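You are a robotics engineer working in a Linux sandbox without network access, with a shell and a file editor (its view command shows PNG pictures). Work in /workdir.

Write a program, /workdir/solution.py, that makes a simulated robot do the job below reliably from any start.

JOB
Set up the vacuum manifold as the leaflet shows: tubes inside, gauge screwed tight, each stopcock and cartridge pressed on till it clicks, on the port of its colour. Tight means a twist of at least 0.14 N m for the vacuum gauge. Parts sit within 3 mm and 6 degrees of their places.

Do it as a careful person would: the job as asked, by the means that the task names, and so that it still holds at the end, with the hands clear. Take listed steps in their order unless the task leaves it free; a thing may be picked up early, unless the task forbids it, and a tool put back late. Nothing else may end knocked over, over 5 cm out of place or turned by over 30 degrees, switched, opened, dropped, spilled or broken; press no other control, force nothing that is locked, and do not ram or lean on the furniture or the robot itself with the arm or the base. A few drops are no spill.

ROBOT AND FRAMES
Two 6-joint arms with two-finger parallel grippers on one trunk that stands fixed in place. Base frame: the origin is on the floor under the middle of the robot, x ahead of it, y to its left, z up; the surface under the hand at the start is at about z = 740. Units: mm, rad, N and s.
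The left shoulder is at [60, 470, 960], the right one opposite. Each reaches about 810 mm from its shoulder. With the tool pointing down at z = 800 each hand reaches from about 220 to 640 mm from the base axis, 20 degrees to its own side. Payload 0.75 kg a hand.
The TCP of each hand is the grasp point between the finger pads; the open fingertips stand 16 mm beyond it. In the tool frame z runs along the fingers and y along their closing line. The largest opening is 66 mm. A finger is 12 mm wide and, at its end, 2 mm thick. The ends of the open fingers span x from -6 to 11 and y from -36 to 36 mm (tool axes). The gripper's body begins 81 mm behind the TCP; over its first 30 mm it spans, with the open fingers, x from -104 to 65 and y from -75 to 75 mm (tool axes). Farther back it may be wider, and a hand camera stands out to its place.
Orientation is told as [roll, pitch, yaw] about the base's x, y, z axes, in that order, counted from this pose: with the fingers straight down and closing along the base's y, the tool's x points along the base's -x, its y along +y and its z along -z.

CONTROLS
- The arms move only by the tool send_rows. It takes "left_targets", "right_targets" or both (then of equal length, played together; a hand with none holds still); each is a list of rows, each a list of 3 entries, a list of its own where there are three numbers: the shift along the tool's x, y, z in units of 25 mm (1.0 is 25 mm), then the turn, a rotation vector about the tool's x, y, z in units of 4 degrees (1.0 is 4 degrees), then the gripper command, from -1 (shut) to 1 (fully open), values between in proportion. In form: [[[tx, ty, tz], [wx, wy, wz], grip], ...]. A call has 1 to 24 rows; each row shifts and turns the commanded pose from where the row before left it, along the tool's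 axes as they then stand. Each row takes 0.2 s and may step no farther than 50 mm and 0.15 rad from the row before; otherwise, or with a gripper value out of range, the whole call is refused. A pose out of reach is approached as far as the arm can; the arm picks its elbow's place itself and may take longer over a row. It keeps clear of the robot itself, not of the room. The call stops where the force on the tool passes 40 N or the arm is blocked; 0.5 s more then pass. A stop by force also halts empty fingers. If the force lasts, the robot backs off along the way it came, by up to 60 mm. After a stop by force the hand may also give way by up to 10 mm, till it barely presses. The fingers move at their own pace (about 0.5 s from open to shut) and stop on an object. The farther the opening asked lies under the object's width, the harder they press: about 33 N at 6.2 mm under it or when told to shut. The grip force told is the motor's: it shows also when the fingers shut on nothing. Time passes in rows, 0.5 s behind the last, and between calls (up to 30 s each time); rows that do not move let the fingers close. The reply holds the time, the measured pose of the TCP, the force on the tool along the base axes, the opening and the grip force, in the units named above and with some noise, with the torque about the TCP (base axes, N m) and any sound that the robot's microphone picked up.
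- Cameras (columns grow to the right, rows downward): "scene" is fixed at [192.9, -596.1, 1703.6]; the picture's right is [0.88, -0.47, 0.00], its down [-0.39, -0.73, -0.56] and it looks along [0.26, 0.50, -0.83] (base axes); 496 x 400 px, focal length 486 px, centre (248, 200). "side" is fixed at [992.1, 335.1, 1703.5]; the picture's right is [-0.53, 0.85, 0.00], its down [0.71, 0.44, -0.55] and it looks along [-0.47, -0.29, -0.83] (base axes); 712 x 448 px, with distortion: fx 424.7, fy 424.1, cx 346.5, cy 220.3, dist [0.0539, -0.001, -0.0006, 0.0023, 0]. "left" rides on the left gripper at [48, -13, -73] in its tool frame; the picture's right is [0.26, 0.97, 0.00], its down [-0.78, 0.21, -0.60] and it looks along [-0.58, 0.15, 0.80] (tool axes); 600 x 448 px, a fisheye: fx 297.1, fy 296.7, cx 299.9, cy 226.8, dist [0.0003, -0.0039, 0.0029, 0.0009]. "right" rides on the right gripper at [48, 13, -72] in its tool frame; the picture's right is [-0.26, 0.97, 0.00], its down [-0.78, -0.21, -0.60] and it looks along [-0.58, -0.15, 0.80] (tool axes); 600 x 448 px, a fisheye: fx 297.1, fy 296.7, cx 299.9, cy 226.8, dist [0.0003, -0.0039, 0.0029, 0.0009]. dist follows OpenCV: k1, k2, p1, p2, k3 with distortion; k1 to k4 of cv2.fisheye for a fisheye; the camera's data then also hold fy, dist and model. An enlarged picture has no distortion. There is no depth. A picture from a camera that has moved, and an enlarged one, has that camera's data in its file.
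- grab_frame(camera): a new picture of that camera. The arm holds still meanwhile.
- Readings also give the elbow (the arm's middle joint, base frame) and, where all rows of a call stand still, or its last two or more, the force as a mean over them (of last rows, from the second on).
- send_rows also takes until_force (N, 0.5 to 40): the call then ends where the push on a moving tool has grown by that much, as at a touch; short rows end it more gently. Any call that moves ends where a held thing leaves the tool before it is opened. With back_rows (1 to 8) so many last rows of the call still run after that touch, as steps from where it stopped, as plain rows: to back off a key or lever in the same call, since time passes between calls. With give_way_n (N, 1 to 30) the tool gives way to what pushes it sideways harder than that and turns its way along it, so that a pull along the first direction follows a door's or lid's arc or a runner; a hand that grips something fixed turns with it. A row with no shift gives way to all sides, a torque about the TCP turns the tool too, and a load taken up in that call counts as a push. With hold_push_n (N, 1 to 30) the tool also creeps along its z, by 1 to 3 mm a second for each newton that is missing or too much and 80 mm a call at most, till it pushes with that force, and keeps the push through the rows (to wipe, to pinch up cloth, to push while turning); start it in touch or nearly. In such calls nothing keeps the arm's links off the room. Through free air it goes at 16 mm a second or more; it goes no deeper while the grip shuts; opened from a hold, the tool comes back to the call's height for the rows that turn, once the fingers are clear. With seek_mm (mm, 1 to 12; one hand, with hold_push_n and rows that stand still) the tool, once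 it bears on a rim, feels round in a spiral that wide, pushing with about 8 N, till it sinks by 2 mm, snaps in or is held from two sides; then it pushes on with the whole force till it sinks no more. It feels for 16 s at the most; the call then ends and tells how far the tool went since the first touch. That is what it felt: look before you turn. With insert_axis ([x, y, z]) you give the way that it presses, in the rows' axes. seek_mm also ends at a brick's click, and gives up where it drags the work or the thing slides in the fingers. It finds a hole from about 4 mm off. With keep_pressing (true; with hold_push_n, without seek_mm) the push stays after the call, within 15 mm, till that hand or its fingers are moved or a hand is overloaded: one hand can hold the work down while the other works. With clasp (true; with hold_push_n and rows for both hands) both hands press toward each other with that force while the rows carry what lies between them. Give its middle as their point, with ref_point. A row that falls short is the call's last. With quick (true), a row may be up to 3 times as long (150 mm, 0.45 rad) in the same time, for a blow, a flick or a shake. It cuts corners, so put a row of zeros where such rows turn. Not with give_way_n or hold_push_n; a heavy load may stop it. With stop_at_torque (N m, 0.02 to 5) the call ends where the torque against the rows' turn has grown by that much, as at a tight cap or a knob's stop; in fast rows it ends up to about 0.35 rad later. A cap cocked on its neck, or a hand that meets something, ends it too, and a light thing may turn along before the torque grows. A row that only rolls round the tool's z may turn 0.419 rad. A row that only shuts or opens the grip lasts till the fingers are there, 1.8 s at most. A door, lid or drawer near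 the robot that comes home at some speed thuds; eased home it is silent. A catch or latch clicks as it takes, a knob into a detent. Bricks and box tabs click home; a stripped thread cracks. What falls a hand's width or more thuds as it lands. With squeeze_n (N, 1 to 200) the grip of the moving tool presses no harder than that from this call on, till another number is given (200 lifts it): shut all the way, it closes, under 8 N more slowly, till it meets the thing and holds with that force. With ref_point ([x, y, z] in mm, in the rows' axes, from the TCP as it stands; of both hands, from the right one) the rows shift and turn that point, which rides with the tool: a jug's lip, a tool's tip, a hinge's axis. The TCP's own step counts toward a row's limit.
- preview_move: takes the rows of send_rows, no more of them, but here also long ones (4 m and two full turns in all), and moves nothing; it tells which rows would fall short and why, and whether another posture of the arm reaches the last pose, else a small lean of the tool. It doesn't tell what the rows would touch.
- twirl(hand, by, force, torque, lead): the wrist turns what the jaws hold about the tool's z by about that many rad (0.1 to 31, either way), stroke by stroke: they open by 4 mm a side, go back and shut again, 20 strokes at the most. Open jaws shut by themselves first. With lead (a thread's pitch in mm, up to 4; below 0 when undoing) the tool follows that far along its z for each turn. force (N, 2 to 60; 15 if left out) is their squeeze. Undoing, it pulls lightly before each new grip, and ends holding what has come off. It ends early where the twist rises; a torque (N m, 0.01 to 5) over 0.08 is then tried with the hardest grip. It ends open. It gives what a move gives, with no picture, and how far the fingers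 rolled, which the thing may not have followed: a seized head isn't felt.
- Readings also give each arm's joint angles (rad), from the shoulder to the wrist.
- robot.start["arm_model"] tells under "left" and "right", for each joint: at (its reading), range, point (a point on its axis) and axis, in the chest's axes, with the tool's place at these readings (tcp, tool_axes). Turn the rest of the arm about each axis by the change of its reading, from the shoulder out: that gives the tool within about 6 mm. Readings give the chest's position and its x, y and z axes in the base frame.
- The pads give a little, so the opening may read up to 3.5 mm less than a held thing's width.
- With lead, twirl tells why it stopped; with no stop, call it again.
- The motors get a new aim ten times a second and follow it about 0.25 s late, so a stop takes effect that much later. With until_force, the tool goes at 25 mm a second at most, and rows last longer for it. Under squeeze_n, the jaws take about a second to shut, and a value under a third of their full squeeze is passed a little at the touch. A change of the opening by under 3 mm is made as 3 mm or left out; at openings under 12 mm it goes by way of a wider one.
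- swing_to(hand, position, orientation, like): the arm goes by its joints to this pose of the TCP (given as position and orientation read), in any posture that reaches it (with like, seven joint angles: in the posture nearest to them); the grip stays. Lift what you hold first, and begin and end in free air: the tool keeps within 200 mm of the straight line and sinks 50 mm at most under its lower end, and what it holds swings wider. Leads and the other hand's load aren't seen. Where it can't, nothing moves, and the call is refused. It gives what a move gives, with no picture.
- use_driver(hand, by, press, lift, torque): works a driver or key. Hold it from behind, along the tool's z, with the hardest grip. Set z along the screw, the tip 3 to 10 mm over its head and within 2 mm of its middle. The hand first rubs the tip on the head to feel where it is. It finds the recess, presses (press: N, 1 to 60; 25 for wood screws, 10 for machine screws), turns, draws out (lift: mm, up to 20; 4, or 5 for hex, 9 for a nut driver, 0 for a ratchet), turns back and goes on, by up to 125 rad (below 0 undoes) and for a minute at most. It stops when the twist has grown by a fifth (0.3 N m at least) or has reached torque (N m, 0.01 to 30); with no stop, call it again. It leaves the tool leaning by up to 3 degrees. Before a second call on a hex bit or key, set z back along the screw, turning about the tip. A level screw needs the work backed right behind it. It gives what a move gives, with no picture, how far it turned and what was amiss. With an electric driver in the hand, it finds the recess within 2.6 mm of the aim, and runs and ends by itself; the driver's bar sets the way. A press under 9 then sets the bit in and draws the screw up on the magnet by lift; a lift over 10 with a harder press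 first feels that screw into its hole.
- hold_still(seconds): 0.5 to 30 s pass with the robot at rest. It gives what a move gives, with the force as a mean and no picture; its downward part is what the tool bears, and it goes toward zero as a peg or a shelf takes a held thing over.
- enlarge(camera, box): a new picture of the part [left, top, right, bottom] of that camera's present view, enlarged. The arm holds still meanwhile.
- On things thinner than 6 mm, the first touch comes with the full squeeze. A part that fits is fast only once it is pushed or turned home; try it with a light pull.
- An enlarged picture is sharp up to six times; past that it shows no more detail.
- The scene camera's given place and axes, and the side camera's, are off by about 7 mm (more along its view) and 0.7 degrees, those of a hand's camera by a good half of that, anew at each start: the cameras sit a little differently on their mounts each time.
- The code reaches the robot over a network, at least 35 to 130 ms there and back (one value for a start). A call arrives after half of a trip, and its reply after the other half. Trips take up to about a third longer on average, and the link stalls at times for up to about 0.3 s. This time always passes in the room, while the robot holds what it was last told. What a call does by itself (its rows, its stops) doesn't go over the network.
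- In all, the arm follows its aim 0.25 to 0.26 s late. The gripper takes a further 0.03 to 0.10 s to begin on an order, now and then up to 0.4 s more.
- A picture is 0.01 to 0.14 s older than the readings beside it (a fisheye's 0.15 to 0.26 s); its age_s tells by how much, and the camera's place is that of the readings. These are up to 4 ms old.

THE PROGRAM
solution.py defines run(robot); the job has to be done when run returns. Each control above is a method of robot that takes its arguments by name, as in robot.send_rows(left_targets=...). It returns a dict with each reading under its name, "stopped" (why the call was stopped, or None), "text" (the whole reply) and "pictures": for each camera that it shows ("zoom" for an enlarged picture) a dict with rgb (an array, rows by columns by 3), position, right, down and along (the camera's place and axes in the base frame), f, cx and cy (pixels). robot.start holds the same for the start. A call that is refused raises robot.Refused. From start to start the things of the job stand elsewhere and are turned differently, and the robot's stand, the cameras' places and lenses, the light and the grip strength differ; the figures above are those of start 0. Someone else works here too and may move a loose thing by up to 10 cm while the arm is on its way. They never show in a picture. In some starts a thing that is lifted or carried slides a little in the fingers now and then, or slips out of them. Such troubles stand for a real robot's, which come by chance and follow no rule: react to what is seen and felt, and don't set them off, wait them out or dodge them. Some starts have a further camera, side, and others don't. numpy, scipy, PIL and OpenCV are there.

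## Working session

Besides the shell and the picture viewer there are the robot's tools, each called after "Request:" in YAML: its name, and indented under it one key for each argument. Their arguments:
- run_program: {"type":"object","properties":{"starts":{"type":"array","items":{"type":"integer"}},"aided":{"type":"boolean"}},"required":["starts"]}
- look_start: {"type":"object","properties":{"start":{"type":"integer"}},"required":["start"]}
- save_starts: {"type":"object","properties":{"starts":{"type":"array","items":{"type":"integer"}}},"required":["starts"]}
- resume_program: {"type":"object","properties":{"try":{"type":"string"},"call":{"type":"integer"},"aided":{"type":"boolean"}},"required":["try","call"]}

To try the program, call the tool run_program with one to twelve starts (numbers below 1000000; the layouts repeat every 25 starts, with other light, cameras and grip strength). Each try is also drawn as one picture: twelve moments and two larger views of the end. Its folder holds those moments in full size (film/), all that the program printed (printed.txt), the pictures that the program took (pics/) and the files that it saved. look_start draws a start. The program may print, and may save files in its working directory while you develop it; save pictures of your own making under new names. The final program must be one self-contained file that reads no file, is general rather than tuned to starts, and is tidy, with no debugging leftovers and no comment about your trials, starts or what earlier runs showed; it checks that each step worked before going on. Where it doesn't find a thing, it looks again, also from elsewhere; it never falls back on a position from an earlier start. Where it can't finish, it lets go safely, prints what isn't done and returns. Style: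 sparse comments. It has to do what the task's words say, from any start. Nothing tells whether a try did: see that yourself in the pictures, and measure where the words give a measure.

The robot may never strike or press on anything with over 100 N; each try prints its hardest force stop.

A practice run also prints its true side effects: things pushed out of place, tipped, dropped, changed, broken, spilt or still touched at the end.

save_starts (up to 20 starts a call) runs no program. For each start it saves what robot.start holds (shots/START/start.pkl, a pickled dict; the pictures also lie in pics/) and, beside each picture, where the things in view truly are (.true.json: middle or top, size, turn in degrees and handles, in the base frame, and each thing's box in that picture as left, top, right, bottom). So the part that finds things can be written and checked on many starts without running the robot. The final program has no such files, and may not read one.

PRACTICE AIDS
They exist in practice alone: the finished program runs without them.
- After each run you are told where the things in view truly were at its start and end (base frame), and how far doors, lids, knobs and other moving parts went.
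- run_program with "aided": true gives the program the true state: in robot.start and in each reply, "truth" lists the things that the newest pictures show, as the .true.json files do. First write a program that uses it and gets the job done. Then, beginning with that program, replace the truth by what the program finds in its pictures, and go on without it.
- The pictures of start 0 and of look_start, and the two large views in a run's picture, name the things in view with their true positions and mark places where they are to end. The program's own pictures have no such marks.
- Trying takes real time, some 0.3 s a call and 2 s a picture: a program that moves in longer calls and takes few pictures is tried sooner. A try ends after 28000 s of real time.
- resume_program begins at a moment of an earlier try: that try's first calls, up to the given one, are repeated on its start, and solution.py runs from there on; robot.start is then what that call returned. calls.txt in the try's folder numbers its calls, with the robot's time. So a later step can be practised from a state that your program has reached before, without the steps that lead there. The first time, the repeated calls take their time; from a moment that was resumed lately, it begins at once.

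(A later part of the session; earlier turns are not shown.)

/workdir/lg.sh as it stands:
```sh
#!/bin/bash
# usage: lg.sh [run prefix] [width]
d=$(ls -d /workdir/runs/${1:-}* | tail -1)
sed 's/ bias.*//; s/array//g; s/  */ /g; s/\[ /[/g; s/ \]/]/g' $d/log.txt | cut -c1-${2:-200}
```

```bash
cd /workdir && ./lg.sh 057_start136 170 | head -120
```

```text
[0] ===== prepare
[3] jaws [('left', 66.0, 66.0, 0.1, ([329.9, 421.8, 983.5])), ('right', 66.0, 66.0, 0.0, ([330.6, -422.6, 983.4]))]
[4] travel left [356.5 285.5 987.7] miss [-1.4 1. -0.2] 0.4 deg gap 66.0 str 417 q5 1.33
[5] lens left True 0.92 [38.7 -10.6 -64.2] [-31.3 -24. 72.4] 0.1s
[6] travel left [346.3 289. 996.] miss [1.3 -0.2 -0.1] 0.3 deg gap 66.0 str 414 q5 1.32
[7] hunt left tube carrier (([425.8, 380.8, 739.9]), -113.3, 'lean 2.5', '0.93 0.82') all 0.93/0.82 0.47/0.94 0.55/0.97 0.66/0.90 0.34/1.00 0.44/0.94 0.41/1.00 0.31/1.00 
[7] best [(0.93, 2, 740, [])]
[7] hunt left lid None all 0.28/0.95 0.23/0.95 0.27/0.95 0.17/0.94 0.26/0.94 0.29/0.91 0.26/0.96 0.38/0.92 0.7s
[7] best [(0.38, 3, 740, [0.01, 0.05, 0.07, 0.03, 0.07])]
[7] hunt left tank None all 0.35/0.70 0.33/0.79 0.23/0.88 0.23/0.95 0.22/0.80 0.28/0.65 0.22/0.82 0.19/0.93 0.4s
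[7] best [(0.33, 2, 743, [])]
[8] travel left [399.1 385.5 975.8] miss [0.3 0.7 0.8] 0.3 deg gap 66.0 str 412 q5 1.30
[9] measure left tube carrier (([458.2, 388.1, 739.8]), -116.9, 'lean 0.1') sc 0.93 sh 1.00 n 546 d [2. 9.6 0.3] [0.4 -0.6 -0.3] 0.2s
[10] travel left [526.3 309. 996.] miss [-1.7 -1.8 -1.8] 0.4 deg gap 66.0 str 546 q5 1.57
[11] hunt left lid (([640.7, 365.3, 743.4]), -89.8, 'lean 0.2', '0.81 0.85') all 0.81/0.85 0.57/0.89 0.53/0.82 0.34/0.84 0.62/0.75 0.40/0.85 0.44/0.85 0.39/0.83 0.61/0.74
[11] best [(0.81, 0, 743, [0.36, 0.5, 0.55, 0.44])]
[11] hunt left tank None all 0.31/1.00 0.31/1.00 0.30/0.70 0.37/0.62 0.41/0.49 0.22/0.70 0.59/0.69 0.33/0.71 0.6s
[11] best [(0.59, 3, 752, [])]
[12] travel left [594. 359.4 948.8] miss [-1. 2.1 -2.9] 0.7 deg gap 66.0 str 577 q5 1.61
[13] measure left lid (([641.8, 367.5, 740.4]), -89.5, 'lean 0.2') sc 0.91 sh 0.94 n 604 d [-1.5 0.9 -0.7] [-0.3 -0.1 0.1] 0.5s
[14] travel left [406.3 69. 996.] miss [0.5 -1.1 -1.4] 0.2 deg gap 66.0 str 579 q5 1.70
[15] hunt left tank (([466.5, 27.7, 739.8]), -91.8, 'lean 0.5', '0.88 0.83') all 0.88/0.83 0.30/0.86 0.67/0.77 0.65/0.79 0.63/0.79 0.25/0.81 0.43/0.70 0.26/0.78 0.5s
[15] best [(0.88, 0, 740, [])]
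[16] travel left [384.6 21.6 969.8] miss [-0.6 -1.1 1.] 0.3 deg gap 66.0 str 568 q5 1.48
[17] measure left tank (([467.8, 26.9, 741.1]), -90.8, 'lean 0.1') sc 0.99 sh 0.82 n 477 d [-0.4 0.8 1.8] [0. 0.4 0.5] 0.1s
[18] travel left [383.8 21. 969.8] miss [-0.7 -0.3 -1.9] 0.2 deg gap 66.0 str 569 q5 1.48
[19] measure left tank (([466.5, 26.3, 740.9]), -90.9, 'lean 0.0') sc 0.99 sh 0.81 n 482 d [0.5 -0.6 0.7] [0. 0. 0.2] 0.1s
[20] travel left [330.1 423. 990.2] miss [1.6 -0.1 1.3] 0.4 deg gap 66.0 str 359 q5 1.33
[21] travel right [355.5 -286.2 986.2] miss [0.2 -0.9 0.2] 0.2 deg gap 66.0 str 415 q5 1.32
[22] lens right True 0.99 [46.3 15.4 -69.2] [-25.6 -33.6 100.8] 0.1s
[23] travel right [354.1 -284. 990.3] miss [0.4 -0.5 0.7] 0.2 deg gap 66.0 str 417 q5 1.32
[24] hunt right stopcock rack (([427.9, -251.6, 742.1]), -87.6, 'lean 2.1', '0.73 1.00') all 0.73/1.00 0.58/1.00 0.53/1.00 0.58/0.97 0.52/0.98 0.58/1.00 0.50/1.00 0.55/0.
[24] best [(0.73, 2, 742, [0.36, 0.45, 0.38, 0.39, 0.23])]
[24] hunt right cartridge rack (([556.8, -264.3, 741.1]), -85.8, 'lean 1.9', '0.89 0.84') all 0.89/0.84 0.71/1.00 0.32/1.00 0.28/0.85 0.29/1.00 0.31/1.00 0.28/0.94 0.33/1
[24] best [(0.89, 2, 741, [0.66, 0.52, 0.6, 0.64, 0.52])]
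[24] hunt right tube rack None all 0.53/0.90 0.54/0.89 0.42/0.95 0.35/0.46 0.44/0.84 0.39/0.94 0.59/0.39 0.30/0.94 1.7s
[24] best [(0.54, 2, 730, [0.44, 0.43, 0.32, 0.25, 0.06])]
[25] travel right [381.2 -235.2 924.7] miss [-1.2 -0.2 0.] 0.1 deg gap 66.0 str 428 q5 1.15
[26] measure right stopcock rack (([420.8, -232.6, 739.9]), -87.7, 'lean 0.2') sc 0.89 sh 0.92 n 559 d [-6. 2.2 1.6] [0.1 -1. 0.1] 2.0s
[27] travel right [516. -242.8 931.7] miss [-0.8 0.6 -2.8] 0.5 deg gap 66.0 str 536 q5 1.40
[28] measure right cartridge rack (([557.5, -248.3, 739.7]), -86.2, 'lean 0.5') sc 0.90 sh 0.93 n 690 d [-0.1 1.4 -0.4] [-0.8 -0.8 -0.7] 1.2s
[29] travel right [534.1 -304. 990.3] miss [-0. -0.4 -0.5] 0.1 deg gap 66.0 str 553 q5 1.57
[30] hunt right tube rack (([627.3, -293.9, 741.4]), -87.0, 'lean 1.2', '0.76 0.85') all 0.76/0.85 0.72/0.43 0.56/0.97 0.31/0.91 0.33/0.83 0.25/0.89 0.27/0.97 0.29/0.93 0
[30] best [(0.78, 1, 741, [0.04, 0.03, 0.03, 0.03, 0.03])]
[31] travel right [587.4 -297.7 934.6] miss [-0.5 -1.1 -2.7] 0.5 deg gap 66.0 str 581 q5 1.58
[32] measure right tube rack (([627.1, -286.3, 739.9]), -86.0, 'lean 0.3') sc 0.87 sh 0.85 n 520 d [-1.5 -0.5 -1.4] [-0.9 -0.3 0.3] 1.9s
[33] travel right [407.8 -20.4 966.1] miss [0.6 -0.1 -2.4] 0.4 deg gap 66.0 str 567 q5 1.37
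[34] measure right tank (([460.1, 22.3, 739.5]), -91.6, 'lean 0.1') sc 0.88 sh 0.88 n 456 d [-1.6 -16.9 -1.8] [0.2 -0. 0.4] 0.8s
[35] travel right [330.1 -423. 990.2] miss [1.8 0.3 -0.5] 0.4 deg gap 66.0 str 358 q5 1.31
[35] checkpoint prepare
[35] ===== draw_tank
[35] tank_place [310. 10. 740.] -90.0 1.0s
[36] travel left [459.5 148.1 880.3] miss [-1. 0. -1.9] 0.5 deg gap 66.0 str 476 q5 0.90
[37] measure left tank (([469.4, 21.4, 737.]), -91.5, 'lean 3.0') sc 0.92 sh 0.46 n 211 d [0.6 9.3 -3.4] [3. -0.2 0.2] 0.5s
[38] slide left [463.5 147.8 872.4] miss [0. -1.1 0.6] 0.2 deg gap 34.0 str 468 q5 0.83
[39] slide left [463.5 147.8 836.4] miss [-0.2 0. -0.1] 0.3 deg gap 34.0 str 462 q5 0.74
[40] measure left tank (([465.3, 21.9, 738.8]), -91.7, 'lean 0.4') sc 0.90 sh 0.35 n 161 d [0. 0.8 -1.] [0.4 -0.3 0.] 0.4s
[41] slide left [464.2 148.1 838.6] miss [0. 1. -1.8] 0.3 deg gap 34.0 str 468 q5 0.78
[42] slide left [464.2 148.1 838.6] miss [-0.3 0.4 -0.2] 0.3 deg gap 34.0 str 468 q5 0.79
[43] travel right [454.5 -103.5 878.] miss [-1.3 0.3 -0.5] 0.4 deg gap 66.0 str 473 q5 0.83
[44] measure right tank (([463.9, 21.1, 738.7]), -91.6, 'lean 0.6') sc 0.92 sh 0.46 n 242 d [-0.1 1. 2.6] [1.1 1. 0.4] 0.5s
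[45] slide right [452.7 -105. 872.6] miss [-0.4 -0.7 -2.4] 0.4 deg gap 34.0 str 464 q5 0.78
[46] slide right [452.7 -105. 836.6] miss [0. 0.5 1.3] 0.3 deg gap 34.0 str 460 q5 0.72
[47] measure right tank (([461.2, 20.7, 740.4]), -92.3, 'lean 0.1') sc 0.75 sh 0.38 n 142 d [1. -3.3 1.7] [-0.1 -0.3 -0.4] 0.4s
[48] slide right [449.4 -104.4 839.5] miss [-1. -0.8 -1.6] 0.1 deg gap 34.0 str 463 q5 0.74
[49] slide right [449.4 -104.4 839.5] miss [-0.5 -1. -0.] 0.2 deg gap 34.0 str 463 q5 0.75
[50] slide right [449.4 -104.4 839.5] miss [0.2 0.8 0.7] 0.4 deg gap 34.0 str 463 q5 0.74
[51] jaws [('left', 0.0, 7.8, 33.4, ([464. , 146.5, 843.2])), ('right', 0.0, 7.8, 33.5, ([449.7, -104.8, 840.1]))]
[54] jaws [('left', 34, 33.8, 0.2, ([305.2, 134.5, 843.6])), ('right', 34, 33.8, 0.1, ([302.2, -115.6, 841.]))]
[55] slide left [305.2 134.5 888.6] miss [-1.1 1. -1.3] 0.3 deg gap 33.8 str 395 q5 0.88
[56] slide right [302. -115.8 885.9] miss [-0.4 0.4 -0.9] 0.4 deg gap 33.8 str 383 q5 0.84
[57] travel right [330.1 -423. 990.2] miss [0.1 -0.5 -0.] 0.3 deg gap 33.8 str 358 q5 1.31
[58] travel left [261.2 3.9 983.6] miss [-1.6 0.1 -0.6] 0.3 deg gap 65.8 str 553 q5 1.58
[59] measure left tank (([307.4, 9.7, 741.1]), -90.0, 'lean 0.3') sc 0.84 sh 0.79 n 403 d [-0.3 -1.6 1.4] [-0.3 0.3 -0.1] 0.7s
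[59] tank_place [310. 10. 740.] -90.0 1.0s
[59] checkpoint draw_tank
[59] ===== put_carrier
[61] travel left [470.8 377. 867.7] miss [1.3 0.9 0.8] 0.3 deg gap 65.8 str 435 q5 1.07
[62] measure left tube carrier (([455.5, 384.8, 739.3]), -117.6, 'lean 0.1') sc 0.87 sh 0.72 n 371 d [0.9 1. 0.7] [-0. -0.3 -0.2] 0.8s
[63] slide left [471.5 376.5 864.3] miss [0.7 0.8 0.5] 0.5 deg gap 31.8 str 435 q5 1.06
[64] slide left [471.5 376.5 828.3] miss [0.5 0.6 1.2] 0.4 deg gap 31.8 str 428 q5 0.96
[65] measure left tube carrier (([455.5, 384.5, 739.2]), -117.7, 'lean 0.1') sc 0.87 sh 0.56 n 246 d [0.5 0. 0.3] [0. -0.1 -0.2] 0.6s
[66] slide left [471.4 376.3 828.2] miss [-0.6 0.2 0.1] 0.2 deg gap 31.8 str 428 q5 0.97
[67] jaws [('left', 0.0, 17.1, 33.3, ([470.5, 376.3, 828.4]))]
[68] slide left [470.5 376.3 868.4] miss [-1.5 0.2 0.] 0.2 deg gap 17.1 str 436 q5 1.07
[69] inspect tube carrier True sc 0.87 sh 0.42 n 194 pinch [0.1 0.4 12.1] tip d [-0.2 0.5 -0.1] rot [-0. 0. 0.] lean 0.3 gap 17.1 0.4s
[70] travel right [179.6 -128.3 1040.5] miss [-0.9 -1.2 -0.9] 0.0 deg gap 65.8 str 359 q5 0.89
[72] travel left [325.9 8.3 952.8] miss [-0.6 -0.3 9.1] 1.3 deg gap 17.1 str 568 q5 1.58
[73] inspect tube carrier True sc 0.82 sh 0.42 n 171 pinch [0.4 0.6 11.9] tip d [0.3 -0.2 -0.3] rot [0.3 0.1 -0.] lean 1.2 gap 17.1 0.4s
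[74] measure right tank (([308.1, 8.6, 740.]), -90.1, 'lean 0.2') sc 0.99 sh 0.61 n 368 d [-0.2 -0.1 -0.9] [0.3 0. -0.] 0.1s
[74] watch held sc 0.86 n 443 (([0.6, 1.5, 132.5, -0.2, -1.1, -0.5]), 'vs tank', ([1.2, -1.9, 0. , 0. , 0. , 0.2]))
[75] slide left [323.5 6.9 946.3] miss [-1.9 -0.9 3.2] 0.7 deg gap 17.1 str 565 q5 1.54
[76] slide left [323.5 6.9 946.3] miss [-0.5 1.2 1.6] 0.1 deg gap 17.1 str 565 q5 1.55
[77] slide left [323.5 6.9 946.3] miss [0.1 -0. 2.] 0.2 deg gap 17.1 str 565 q5 1.56
[78] measure right tank (([308.1, 8.3, 740.3]), -90.2, 'lean 0.2') sc 0.99 sh 0.56 n 337 d [0.1 0.2 -0.1] [0.3 0. 0.] 0.1s
[78] watch held sc 0.88 n 461 (([0.7, 0.2, 119. , -0.1, -0.1, -0.1]), 'vs tank', ([0.7, -2.2, 0. , 0. , 0. , 0.2]))
[79] slide left [323.2 3.4 948.] miss [-0.9 0.2 0.7] 0.4 deg gap 17.1 str 581 q5 1.69
[80] slide left [323.2 3.4 948.] miss [-0.1 0.8 0.9] 0.1 deg gap 17.1 str 581 q5 1.70
[82] inspect tube carrier False sc 0.62 sh 0.39 n 120 pinch [-1.3 0.7 1.6] tip d [3. 0.1 -10.5] rot [-0.1 3.6 -0.6] lean 2.1 gap 17.1 0.4s
[82] dip_in False [4.2 2. -1.7 0.5 -1.5 -0.3]
[83] lower to 117.0 push 0 got [-0.1 -1. 119.7] [-0.1 -0.3 -0.2] F [-8.5 14.5 -9.6] gap 17.1
[84] travel right [179.3 -128.4 1040.2] miss [0. -1.7 1.9] 0.3 deg gap 65.8 str 358 q5 0.89
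[85] travel left [325.3 8. 952.3] miss [1.7 -0. 3.5] 0.7 deg gap 17.1 str 567 q5 1.57
[86] inspect tube carrier True sc 0.84 sh 0.40 n 193 pinch [0.6 0.7 11.4] tip d [2.6 -2.9 -1.4] rot [2.2 1.8 0.] lean 2.4 gap 17.1 0.3s
[87] measure right tank (([308.1, 8.2, 740.1]), -90.2, 'lean 0.1') sc 0.98 sh 0.60 n 363 d [0.2 0.2 -0.3] [0.2 0. -0.] 0.1s
[87] watch held sc 0.88 n 452 (([-2.3, 1.5, 127.8, -2.1, 1.1, -0.2]), 'vs tank', ([0.8, -2.5, 0. , 0. , 0. , 0.2]))
[88] slide left [322.3 7.3 945.7] miss [-0.4 -0.9 1.1] 0.6 deg gap 17.1 str 555 q5 1.47
[89] slide left [322.3 7.3 945.7] miss [-0.3 -0.6 0.5] 0.2 deg gap 17.1 str 555 q5 1.47
[90] measure right tank (([308.1, 8.5, 740.6]), -90.2, 'lean 0.2') sc 0.99 sh 0.56 n 344 d [-0.3 0.2 0.3] [0.2 0.1 0.] 0.1s
[90] watch held sc 0.87 n 455 (([0.9, 0.1, 117.4, 0. , -0.1, -0.2]), 'vs tank', ([0.6, -2.9, 0. , 0. , 0. , 0.3]))
[91] slide left [321.8 3.5 947.4] miss [-1.5 1. 0.2] 0.3 deg gap 17.1 str 572 q5 1.59
[92] slide left [321.8 3.5 947.4] miss [-0.2 0.1 -0.5] 0.1 deg gap 17.1 str 572 q5 1.60
[94] inspect tube carrier False sc 0.60 sh 0.38 n 129 pinch [-0.4 1.5 3.3] tip d [-4.5 -0.6 -8.4] rot [1. -3. 1.2] lean 3.5 gap 17.1 0.4s
[94] dip_in True [0.7 1.8 -11.2 -0.1 -0.3 0.6]
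[95] lower to 10 push 0 got [6.2 9.7 41.9] [1.6 -2.4 -0.1] F [1.9 1.2 22.9] gap 17.3
[96] lower to -3 push 1.5 got [9.2 10.8 39.2] [2.1 -3.2 -0.2] F [-2.3 8.9 31.7] gap 17.1
[97] lower to 117.0 push 0 got [-2.2 1.6 114.9] [0.2 0.3 -0.1] F [-3.1 5.6 -6.6] gap 17.1
[98] travel right [179.2 -128.5 1040.1] miss [-0.1 -0.1 1.] 0.2 deg gap 65.8 str 358 q5 0.89
[99] travel left [324.7 8. 951.7] miss [-0.6 0.6 0.1] 0.3 deg gap 17.1 str 558 q5 1.49
[100] inspect tube carrier False sc 0.49 sh 0.39 n 109 pinch [0.2 0.2 11.8] tip d [-0.3 -1.8 0.1] rot [0.9 0. 0.] lean 0.8 gap 17.1 0.4s
```

```bash
cd /workdir && cat src/h_job.py
```

```text
# ---------------------------------------------------------------- the job

THREAD_TOP = -4.6  # the gauge's foot under the port's top as the thread begins
GAUGE_SEAT = -9.7
SOCKET = 9.0  # how deep a stopcock or a cartridge sits
STROKE = 2.6
TIGHT = 0.27  # N m as read, of which up to 0.1 is the wrist's friction


class Job(Handling):
    berth = port_hues = gauge_port = None

    def prepare(self):
        for arm in self.arms:
            home = self.home(arm)
            angles = Rotation.from_matrix(home[:3, :3] @ DOWN).as_euler('xyz')
            self.call('swing_to', hand=arm.side, position=list(home[:3, 3]), orientation=list(angles),
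                      like=[0, 0, 0, 1.7, 0, 1.4, 0])
            arm.aim = home
        self.jaws((self.left, OPEN), (self.right, OPEN))
        room = self.room
        for thing in room.things:
            room.forget(thing)
        for arm, things in ((self.left, [room.carrier, room.lid, room.tank]),
                            (self.right, [room.cocks, room.cartridges, room.tubes, room.tank])):
            side = np.sign(arm.shoulder[1])
            points = [(x, side * y) for x, y in ((420, 300), (600, 320), (480, 80), (330, 200), (600, 200), (480, 450),
                                                 (660, 420), (330, 400), (400, 0))]
            for point in points:
                self.travel(arm, self.look_pose(arm, [*point, TABLE], 340))
                if self.calibrate_lens(arm):
                    break
            self.survey(arm, things, points)
            if room.tank.spot is not None:
                self.locate(arm, room.tank)
            self.park(arm)
        for thing in room.things:
            if thing.spot is None:
                raise Failed(f'the {thing.name} is not found')

    def strain(self, T):
        """How far the hands would have to overreach to work on the tank at the pose T."""
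        left, right, lid = self.left, self.right, RIM - LID_PLUG + PORT_TOP
        gauge, port, knob = apply(T, [(*GAUGE_PORT, lid + 45), (*PORTS[0], lid + 95), np.add(KNOB, [0, 0, RIM + 15])])
        return (3 * max(right.stretch(pinch(0, 0, gauge)) - 565, 0)
                + max(right.stretch(pinch(right.bearing(port), 30, port)) - 560, 0)
                + max(left.stretch(pinch(0, 0, knob)) - 570, 0))

    def tank_place(self):
        """A free place for the tank at which the right hand reaches all the ports and the left hand its middle."""
        tank, options = self.room.tank, []
        for x, y, yaw in itertools.product(range(300, 500, 10), range(-60, 121, 10), range(-125, -50, 5)):
            T = shift(x, y, TABLE) @ spin(yaw)
            if apply(T, [(-130, -58, 0), (130, -58, 0)])[:, 0].min() > 240:
                options.append((self.strain(T) + 0.03 * apart(T, tank.pose)[0] + 5 * apart(T, tank.pose)[1], T))
        clearance = self.room.obstacles(skip=self.room.stack())
        ring = Shape(8).rect(-130, 130, -58, 58, 0).points
        walls = np.vstack([ring + [0, 0, z] for z in (3, 14, 26, 45, 80)])
        best = np.inf, tank.pose
        for cost, T in sorted(options, key=lambda option: option[0]):
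            if cost > best[0]:
                break
            least = clearance(apply(T, walls), table=False)
            if least > 8 and cost + 2 * max(25 - least, 0) < best[0]:
                way = np.vstack([apply(between(tank.pose, T, share), walls) for share in (0.2, 0.4, 0.6, 0.8)])
                if clearance(way, table=False) > 8:
                    best = cost + 2 * max(25 - least, 0), T
        return best[1]

    def grip_tank(self, goal):
        """Both hands take the tank by its end walls; tells whether they hold it."""
        tank, beside_tubes = self.room.tank, 10 * bool(self.room.carrier.parts)
        clearance, tilts = self.room.obstacles(skip=self.room.stack()), range(0, 50, 5)
        for arm, end in ((self.left, -125.7), (self.right, 125.7)):
            grips = [pinch(90, tilt, (end, beside_tubes, RIM - 16)) for tilt in tilts]
            # Near full stretch the joints' friction reads as a large force.
            merits = [min(0.5, *self.merits(arm, [tank.pose @ grip, goal @ grip], 34, 45, clearance))
                      - max(arm.stretch(tank.pose @ grip) - 470, 0) / 200 - lean / 400
                      for lean, grip in zip(tilts, grips)]
            before, grip = tank.pose, grips[np.argmax(merits)]
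            seen = self.reach_for(arm, tank, grip, 34, 40)
            # The two hands may still disagree a little on where the tank is.
            if seen is None and (apart(before, tank.pose)[0] > 35 or self.reach_for(arm, tank, grip, 34, 40) is None):
                return False
        self.jaws((self.left, 0.0), (self.right, 0.0))
        return all(4 < arm.gap < 13 for arm in self.arms)

    def carry_tank(self, goal):
        """Slides the tank as long as an arm is far stretched, and lifts it a little for the rest of the way."""
        tank = self.room.tank
        grips = {arm: inv(tank.pose) @ arm.place() for arm in self.arms}
        for _ in range(8):
            start = tank.pose
            count = int(max(apart(start, goal)[0], 130 * apart(start, goal)[1]) / 5) + 2
            poses = [start] * 3 + [between(start, goal, (i + 1) / count) for i in range(count)] + [goal] * 5
            stretch = np.max([[arm.stretch(T @ grips[arm]) for T in poses] for arm in self.arms], axis=0)
            lift = np.r_[0.35, 0.7, np.ones(count + 2), 0.7, 0.35, 0, 0] * np.clip((520 - stretch) / 40, 0, 1)
            poses = [shift(z=6 * share) @ T for share, T in zip(lift, poses)]
            with suppress(Stopped):
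                self.send({arm: arm.rows_along([arm.solve(T @ grips[arm]) for T in poses], -5 * lift)
                           for arm in self.arms})
            self.room.put(tank, between(*(arm.place() @ inv(grips[arm]) for arm in self.arms), 0.5))
            if apart(tank.pose, goal)[0] < 12 or min(arm.gap for arm in self.arms) < 4:
                return

    def draw_tank(self):
        """Moves the tank to where the right hand can work on all of it."""
        tank = self.room.tank
        for _ in range(4):
            goal = self.tank_place()
            if apart(tank.pose, goal)[0] < 20 and apart(tank.pose, goal)[1] < 0.2:
                self.berth = tank.pose
                return
            if self.grip_tank(goal):
                self.carry_tank(goal)
            self.jaws((self.left, 34), (self.right, 34))
            for arm in self.arms:
                self.rise(arm, 45)
            self.park(self.right)
            self.locate(self.left, tank)
        raise Failed('the tank cannot be drawn near')

    def astray(self):
        """Whether the tank, not yet shut, has been moved from where it was drawn to a place that is harder to reach."""
        tank = self.room.tank
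        if self.berth is None or self.room.lid.height > TABLE or apart(tank.pose, self.berth)[0] < 25:
            return False
        return self.strain(tank.pose) > self.strain(self.berth) + 15 or tank.spot[0] < 280

    def draw_tank_back(self):
        for arm in self.arms:
            if arm.held:
                thing, origin = arm.held.thing, arm.held.origin
                self.set_down(arm, origin)
                if arm is self.left:
                    thing.stand(origin, TABLE)
            self.park(arm)
        self.draw_tank()
        self.park(self.left)
        if len(self.room.carrier.parts) == len(PORTS):
            self.centre_carrier()

    def grip_for(self, thing, point, opening, rise):
        """A grip of the left hand across the carrier or the lid that also suits its way into the tank."""
        arm, options = self.left, list(itertools.product((0, 180), range(0, 35, 5)))
        grips, over = [pinch(heading, tilt, point) for heading, tilt in options], shift(z=RIM) @ self.room.tank.pose
        merits = np.minimum(self.merits(arm, thing.pose @ grips, opening, rise, self.room.obstacles(skip=[thing])),
                            self.merits(arm, over @ grips, opening, 25, lambda _: 10))
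        return grips[np.argmax(merits - np.array(options)[:, 1] / 150)]

    def draw_lid(self, distance):
        """Slides the lid toward the left shoulder by its middle port, which a leaning hand reaches from farther off."""
        arm, lid = self.left, self.room.lid
        port, clearance = (*PORTS[3], PORT_TOP - 2.5), self.room.obstacles(skip=[lid])
        step = shift(*distance * unit((arm.shoulder - lid.pose[:3, 3]) * [1, 1, 0]))
        grips = [pinch(heading, tilt, port) for heading in (90, -90) for tilt in range(15, 60, 5)]
        merits = np.minimum(*(self.merits(arm, T @ grips, 27, 40, clearance) for T in (lid.pose, step @ lid.pose)))
        seen = self.reach_for(arm, lid, grips[merits.argmax()], 27, 40)
        if seen is None:
            return
        if self.close_on(arm, lid, seen, port, 17, [port]):
            self.slide(arm, step @ arm.place(), step=5, free=False)
            lid.put(arm.place() @ arm.held.pose)
        self.let_go(arm, 27, 50)

    def fetch(self, thing, point, width, opening, load):
        arm = self.left
        for _ in range(5):
            grip = self.grip_for(thing, point, opening, 60)
            if thing is self.room.lid and arm.stretch(thing.pose @ grip) > 580:
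                self.draw_lid(arm.stretch(thing.pose @ grip) - 545)
                continue
            seen = self.reach_for(arm, thing, grip, opening, 40)
            if seen is None:
                continue
            if self.close_on(arm, thing, seen, point, width, thing.body.corners()):
                thing.carried, arm.load = True, load
                self.rise(arm, 40)
                self.inspect(arm)
                return
            self.rise(arm, 40)
        raise Failed(f'the {thing.name} could not be taken')

    def watch(self):
        """Where the tank is for the left hand, from one picture of the right camera that also shows what is held."""
        arm, tank = self.left, self.room.tank
        here = arm.place() @ arm.held.pose
        X = inv(self.right.place() @ self.right.lens)
        corners = np.vstack([apply(here, arm.held.corners), apply(tank.pose, tank.body.corners())])
        view = self.picture(self.right, apply(X, corners))
        view.blockers.append((hand_solids(arm.gap), X @ arm.place(), 3.0))
        held = refit(view, arm.held.shape, X @ here, (4, 0.015), [range(-12, 13, 3)] * 2 + [(-4, 0, 4), [0], [0], [0]])
        seen = self.measure(self.right, tank, view, [(arm.held.cover, held.X, 1.0)])
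        if seen is None:
            return None
        if held.score < 0.7:
            return tank.pose
        seen = level(here @ inv(self.right.place() @ self.right.lens @ held.X) @ seen)
        # The table gives the height better than the picture does.
        return shift(z=tank.pose[2, 3] - seen[2, 3]) @ seen

    def hover(self, thing):
        """Brings what the left hand holds just over the tank's rim; gives the tank's pose."""
        arm, tank = self.left, self.room.tank
        for leeway in (12, 20, 30):
            before = tank.pose
            self.travel(self.right, self.look_pose(self.right, apply(before, [20, 0, RIM + 45]), 310, (35, 25)), OPEN)
            self.travel(arm, shift(z=RIM + 18) @ before @ inv(arm.held.pose))
            self.inspect(arm)
            seen = self.watch()
            if seen is not None and apart(seen, before)[0] < leeway:
                self.align(arm, seen, RIM + 12)
                closer = self.watch()
                return seen if closer is None or apart(closer, seen)[0] > 7 else closer
            self.park(arm)
            self.locate(self.right, tank)
            if thing is self.room.lid and self.astray():
                break
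        raise Failed(f'the {thing.name} could not be brought over the tank')

    def dip_in(self, rim, dip):
        """Dips one end of the held thing into the rim, leads it up to the wall there, and levels it lower down."""
        arm = self.left
        poses = [rim @ twist([x, 0, z, 0, np.radians(dip) * share, 0]) @ inv(arm.held.pose)
                 for x, z, share in ((-3, 5 + 2 * dip, 1), (-3, -1, 1), (1, -2, 1), (1, -9, 0.5), (0, -15, 0))]
        self.slide(arm, poses[0], step=4)
        self.settle(arm, poses[0], arm.held.pose[:3, 3], 1.0, 4)
        self.follow(arm, arm.line([arm.place()] + poses[1:], 2), free=False)
        self.inspect(arm)
        return self.height_over(arm, rim) < -9 and lean_of(inv(rim) @ arm.place() @ arm.held.pose) < 2.2

    def set_in(self, thing, seat, dip, opening, rise):
        """Lowers the carrier or the lid onto its seat in the tank and lets go."""
        arm = self.left
        for aside in ASIDE:
            goal = self.hover(thing) @ shift(z=seat)
            if self.dip_in(goal @ shift(*aside, RIM - seat), dip):
                if RIM - seat > 25:
                    self.lower(arm, goal, 10, step=6)
                if self.lower(arm, goal, -3, push=1.5, step=2.5) < 4.5:
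                    thing.stand(goal, TABLE + seat)
                    self.let_go(arm, opening, rise)
                    return
            self.lower(arm, goal, RIM - seat + 20)
        raise Failed(f'the {thing.name} does not go into the tank')

    def sits(self, arm, thing):
        """Looks whether the carrier or the lid lies level on its seat."""
        seen = self.locate(arm, thing)
        return lean_of(seen) < 1.8 and abs(seen[2, 3] - thing.height) < 4

    def put_in_tank(self, thing, seat, dip, point, width, opening, rise, load):
        arm = self.left
        for _ in range(3):
            if thing.fallen and not arm.held:
                self.park(self.right)
                far, angle = apart(self.locate(arm, thing), shift(z=seat) @ self.room.tank.pose)
                if far < 9 and angle < 0.04:
                    thing.stand(thing.pose, TABLE + seat)
                    if self.sits(arm, thing):
                        return self.park(arm)
            if not arm.held:
                self.fetch(thing, point, width, opening, load)
            self.set_in(thing, seat, dip, opening - 2, rise)
            if self.sits(arm, thing):
                return self.park(arm)
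        raise Failed(f'the {thing.name} does not sit in the tank')

    def put_carrier(self):
        self.put_in_tank(self.room.carrier, TANK_FLOOR, 4.5, KNOB, 18, 32, 70, 1.5)

    def centre_carrier(self):
        """The carrier has some play, and the tubes push it aside: slides it back to the middle of the tank."""
        arm, tank, carrier = self.left, self.room.tank, self.room.carrier
        holes = np.c_[PORTS, np.zeros(len(PORTS))]
        self.park(self.right)
        for leeway in (1.3, 1.6, 2.0, 2.4, 2.8):
            rim, seen = self.locate(arm, tank), self.measure(arm, carrier)
            seen = self.locate(arm, carrier) if seen is None else seen
            miss, turn = (apply(rim, [0, 0, RIM]) - apply(seen, [0, 0, 30]))[:2], wrap(yaw_of(rim) - yaw_of(seen))
            if np.abs(apply(shift(*miss) @ seen @ spin(turn), holes) - apply(seen, holes)).max() < leeway:
                return
            seen = self.reach_for(arm, carrier, self.grip_for(carrier, KNOB_TOP, 28, 40), 28, 45)
            if seen is not None and self.close_on(arm, carrier, seen, KNOB_TOP, 18, [KNOB_TOP]):
                goal = shift(*miss) @ seen @ spin(turn) @ inv(arm.held.pose)
                self.slide(arm, goal)
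                self.settle(arm, goal, arm.held.pose[:3, 3], 0.7)
                self.let_go(arm, 28, 50)
        raise Failed('the tube carrier cannot be centred')

    def put_lid(self):
        self.put_in_tank(self.room.lid, RIM - LID_PLUG, 2.5, BAR, 29.5, 46, 50, 3.5)

    def take(self, rack, key, seat, opening, depth):
        """The right hand takes a part out of its rack, in a grip that also suits its seat."""
        if key not in rack.parts:
            self.stand_up(rack, key)
        arm, (kind, position) = self.right, rack.parts[key]
        part, tilts = Part(kind), [0] if kind is GAUGE else range(15, 50, 5)
        headings = HEADINGS[np.abs(wrap(2 * HEADINGS)) <= 50] if kind is STOPCOCK else HEADINGS
        for _ in range(4):
            clearance, options = self.room.obstacles(without=key), []
            for tilt in tilts:
                grips = [pinch(heading, tilt, kind.point) for heading in headings]
                here = self.merits(arm, rack.pose @ shift(*position) @ grips, opening, 60, clearance)
                there = self.merits(arm, seat @ grips, opening, depth + 20, clearance)
                merits = np.minimum(here, there if kind is STOPCOCK else there.max()) + 0.05 * here
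                options.append((merits.max() - abs(tilt - 27) / 100, tilt, grips[merits.argmax()]))
            local = shift(*position) @ max(options)[2]
            seen = self.reach_for(arm, rack, local, opening, kind.length - kind.grip + 20)
            if seen is None:
                continue
            if self.close_on(arm, part, seen @ shift(*position), kind.point, 2 * kind.radius, kind.corners):
                del rack.parts[key]
                self.room.part, part.carried = part, True
                self.rise(arm, rack.body.points[:, 2].max() - kind.foot + 12, 5)
                self.inspect(arm)
                return
            self.rise(arm, 40)
        raise Failed(f'a {kind.name} could not be taken')

    def facing(self, thing, seat, opening, depth):
        """The seat of the held round part, turned to where the hand has most room."""
        seats = np.array([seat @ spin(heading) for heading in HEADINGS])
        poses = thing.pose @ seats @ inv(self.right.held.pose)
        return seats[self.merits(self.right, poses, opening, depth + 20, self.room.obstacles()).argmax()]

    def put_tube(self, i):
        arm, carrier = self.right, self.room.carrier
        position = (*PORTS[i], 4.0)
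        if ('tube', i) in carrier.parts:
            return
        if not arm.held:
            self.take(self.room.tubes, ('tube', 4 - i), carrier.pose @ shift(*position) @ shift(z=12), 27, RIM - 20)
        for aside in ASIDE:
            seat = self.facing(carrier, shift(*position) @ shift(*aside, 12), 27, RIM - 20) @ shift(z=-12)
            goal = self.present(arm, carrier, seat, [RIM - TANK_FLOOR + 12, HOLE_TOP + 4])
            self.align(arm, goal, HOLE_TOP + 1, 1.4)
            if self.lower(arm, goal, HOLE_TOP - 16) < HOLE_TOP - 10:
                self.lower(arm, goal, 10)
                carrier.parts['tube', i] = TUBE, position
                self.let_go(arm, 22, 60)
                return
            self.rise(arm, 30)
        raise Failed('a tube does not go into the carrier')

    def roll(self, goal, height, angle, push=0.0, step=0.1):
        """Rolls the right wrist to this angle, with the gauge's axis kept on the port's."""
        arm = self.right
        yaw, turn = yaw_of(inv(goal) @ arm.place() @ arm.held.pose), angle - arm.q[5]
        turns = np.linspace(0, np.degrees(turn), int(abs(turn) / step) + 2)[1:]
        path = [arm.solve(goal @ shift(z=height) @ spin(yaw - t) @ inv(arm.held.pose)) for t in turns]
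        with suppress(Stopped):
            self.send({arm: arm.rows_along(path, push) + arm.still(2)})

    def twist_felt(self):
        return self.right.reply['right_wrist_torque'][2]

    def start_gauge(self):
        """Sets the held gauge into its port and turns it into the thread; gives the port's pose."""
        arm, lid = self.right, self.room.lid
        for aside in ASIDE:
            seat = shift(*np.add(GAUGE_PORT, aside), PORT_TOP)
            seat = seat @ spin(np.degrees(arm.solve(lid.pose @ seat @ inv(arm.held.pose))[5] + STROKE))
            goal = self.present(arm, lid, seat, [30, 8])
            self.align(arm, goal, 4)
            self.lower(arm, goal, THREAD_TOP - 1, push=1.5, step=2)
            if self.height_over(arm, goal) < THREAD_TOP + 2.5:
                arm.held.fast = True
                self.roll(goal, THREAD_TOP - 1.5, STROKE, push=2)
                self.inspect(arm)
                if self.height_over(arm, goal) < THREAD_TOP + 1.2:
                    return goal
                self.roll(goal, THREAD_TOP + 3, -STROKE - 0.3)
                arm.held.fast = False
            self.rise(arm, 25)
        raise Failed('the gauge does not find its thread')

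    def tighten_gauge(self, goal):
        """Screws the gauge down stroke by stroke, in a grip that slips before the thread could strip."""
        arm = self.right
        for stroke in range(1, 9):
            height = max(THREAD_TOP - 1.25 * stroke, GAUGE_SEAT)
            self.jaws((arm, 52))
            self.roll(goal, height, -STROKE, step=0.13)
            self.jaws((arm, 0.0), squeeze_n=22 if stroke < 5 else 30)
            if arm.gap < 34:
                arm.held.lost = True
                raise Lost('the gauge has come out of its port')
            tight = 0
            for _ in range(20):
                if arm.q[5] > (STROKE + 0.2 if tight else STROKE - 0.3):
                    break
                turn = 0.15 if tight else min(1.0 if stroke > 1 else 2.5, STROKE - arm.q[5])
                self.roll(goal, height - 1, arm.q[5] + turn, push=0.5, step=0.04 if tight else 0.08)
                tight = tight + 1 if self.twist_felt() > TIGHT else 0
                if tight > 1:
                    return
        raise Failed('the gauge does not get tight')

    def put_gauge(self):
        arm, lid = self.right, self.room.lid
        if ('gauge', 0) in lid.parts:
            return
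        if self.port_hues is None:
            self.port_hues = self.read_colours(lid, range(len(PORTS)))
        if not arm.held:
            self.take(self.room.cocks, ('gauge', 0), lid.pose @ shift(*GAUGE_PORT, PORT_TOP), 56, 20)
        if not arm.held.fast:
            self.gauge_port = self.start_gauge()
        self.tighten_gauge(self.gauge_port)
        lid.parts['gauge', 0] = GAUGE, (*GAUGE_PORT, PORT_TOP + GAUGE_SEAT)
        self.let_go(arm, 56, 45)

    def read_colours(self, thing, keys):
        """The hues, as complex numbers, of these ports or parts of the thing."""
        thing.hues = {}
        self.locate(self.right, thing, lambda: all(abs(thing.hues.get(key, 0)) > 0.08 for key in keys))
        return np.array([thing.hues[key] for key in keys])

    def match(self, rack):
        """For each port, the key of the rack's part that has its colour."""
        keys = [key for key, (kind, _) in rack.parts.items() if kind is not GAUGE]
        misses = np.abs(np.angle(np.outer(self.port_hues, self.read_colours(rack, keys).conj())))
        return [keys[j] for j in linear_sum_assignment(misses ** 2)[1]]

    def press(self, goal, kind):
        """Presses the held part down and eases off again, harder each time, till it clicks."""
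        arm = self.right
        for push in (10, 13, 16, 19):
            if arm.held.fast:
                return
            if self.height_over(arm, goal) < -2.5:
                self.inspect(arm)
            # A stopcock cannot be turned once it has clicked.
            if kind is STOPCOCK and self.inspect(arm) and abs(yaw_of(inv(goal) @ arm.place() @ arm.held.pose)) > 1.5:
                self.lower(arm, goal, 0.5, push=1, step=2)
            seated = arm.solve(shift(z=-0.5) @ goal @ inv(arm.held.pose))
            ramp = push * np.array([0.3, 0.5, 0.7, 0.85, 1, 1, 1, 1, 0.7, 0.4, 0.15, 0.05])
            with suppress(Stopped):
                self.follow(arm, [seated] * len(ramp), ramp, free=False)

    def straighten(self):
        """A cartridge has some play in its socket: sets it upright before it is let go."""
        arm = self.right
        for _ in range(3):
            if not self.inspect(arm) or lean_of(arm.place() @ arm.held.pose) < 1.1:
                return
            with suppress(Stopped):
                self.lower(arm, level(arm.place() @ arm.held.pose), 0, push=1, step=1)

    def put_part(self, rack, kind, i, height):
        """Presses the part that has the colour of port i home at this height of the lid."""
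        arm, lid, opening = self.right, self.room.lid, 34
        if (kind.name, i) in lid.parts:
            return
        if not rack.order:
            rack.order = self.match(rack)
        if not arm.held:
            self.take(rack, rack.order[i], lid.pose @ shift(*PORTS[i], height), opening - 2, SOCKET)
        for aside in ASIDE:
            if arm.held.fast:
                break
            seat = shift(*np.add(PORTS[i], aside), height)
            if kind is CARTRIDGE:
                seat = self.facing(lid, seat, opening, SOCKET)
            goal, short = self.insert(arm, lid, seat, SOCKET)
            if short < SOCKET - 2:
                self.press(goal, kind)
            if not arm.held.fast:
                self.rise(arm, 25)
        if not arm.held.fast:
            raise Failed(f'a {kind.name} does not click in')
        lid.parts[kind.name, i], arm.held.thing.carried = (kind, (*PORTS[i], height)), False
        if kind is CARTRIDGE:
            self.straighten()
        self.let_go(arm, opening, 50)

    def put_cock(self, i):
        self.put_part(self.room.cocks, STOPCOCK, i, PORT_TOP - SOCKET)

    def put_cartridge(self, i):
        self.put_part(self.room.cartridges, CARTRIDGE, i, PORT_TOP + STOPCOCK.length - 2 * SOCKET)

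    def check(self):
        """Looks whether the lid still lies on the tank and each port bears the cartridge of its colour."""
        lid = self.room.lid
        hues = self.read_colours(lid, [(CARTRIDGE.name, i) for i in range(len(PORTS))])
        if np.abs(np.angle(hues / self.port_hues)).max() > 0.6 or not self.sits(self.right, lid):
            raise Failed('the manifold does not look as it should')
        self.park(self.right)

    def regain(self):
        """Brings the hands into free air after a mishap, and notes what has fallen."""
        for arm in self.arms:
            held = arm.held
            if held and (held.lost or not held.thing.carried):
                if held.thing.carried:
                    held.thing.drop(held.last)
                self.let_go(arm, min(arm.gap + 20, OPEN), 20)
            elif not held and arm.grip == 0:
                self.jaws((arm, min(arm.gap + 20, OPEN)))
        for arm in self.arms:
            if not (arm.held and arm.held.fast):
                self.back_off(arm)
        if self.right.held and self.right.held.thing.fallen:
            self.set_down(self.right, self.right.held.origin)

    def attempt(self, step, *arguments):
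        """Does a step, and takes it up again after a mishap."""
        for tries_left in range(4, -1, -1):
            try:
                if self.astray():
                    self.draw_tank_back()
                return step(*arguments)
            except Failed as failure:
                if not tries_left:
                    raise
                print('Trying again:', failure)
                with suppress(Failed):
                    self.regain()

    def give_up(self):
        """Puts what the hands hold back, or else down where they are, and takes them out of the way."""
        with suppress(Failed):
            self.regain()
        for arm in self.arms:
            with suppress(Failed):
                if arm.held and not arm.held.fast:
                    self.set_down(arm, arm.held.origin)
            with suppress(Failed):
                if arm.held and not arm.held.fast:
                    self.sink(arm)
            with suppress(Failed):
                if arm.held:
                    self.let_go(arm, OPEN, 50)
                self.park(arm)

    def steps(self):
        def each(name, step):
            return [(f'{name} {i + 1}', step, i) for i in range(len(PORTS))]

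        return [('finding the things', self.prepare), ('drawing the tank near', self.draw_tank),
                ('tube carrier', self.put_carrier), *each('tube', self.put_tube),
                ('centring the carrier', self.centre_carrier), ('lid', self.put_lid), ('gauge', self.put_gauge),
                *each('stopcock', self.put_cock), *each('cartridge', self.put_cartridge), ('last check', self.check)]


def run(robot):
    job = Job(robot)
    steps = job.steps()
    for i, (_, step, *arguments) in enumerate(steps):
        try:
            job.attempt(step, *arguments)
        except Exception as failure:
            print(f'Stopped: {failure}. Not done:', ', '.join(name for name, *_ in steps[i:]))
            job.give_up()
            return
    print('The manifold is set up.')
```

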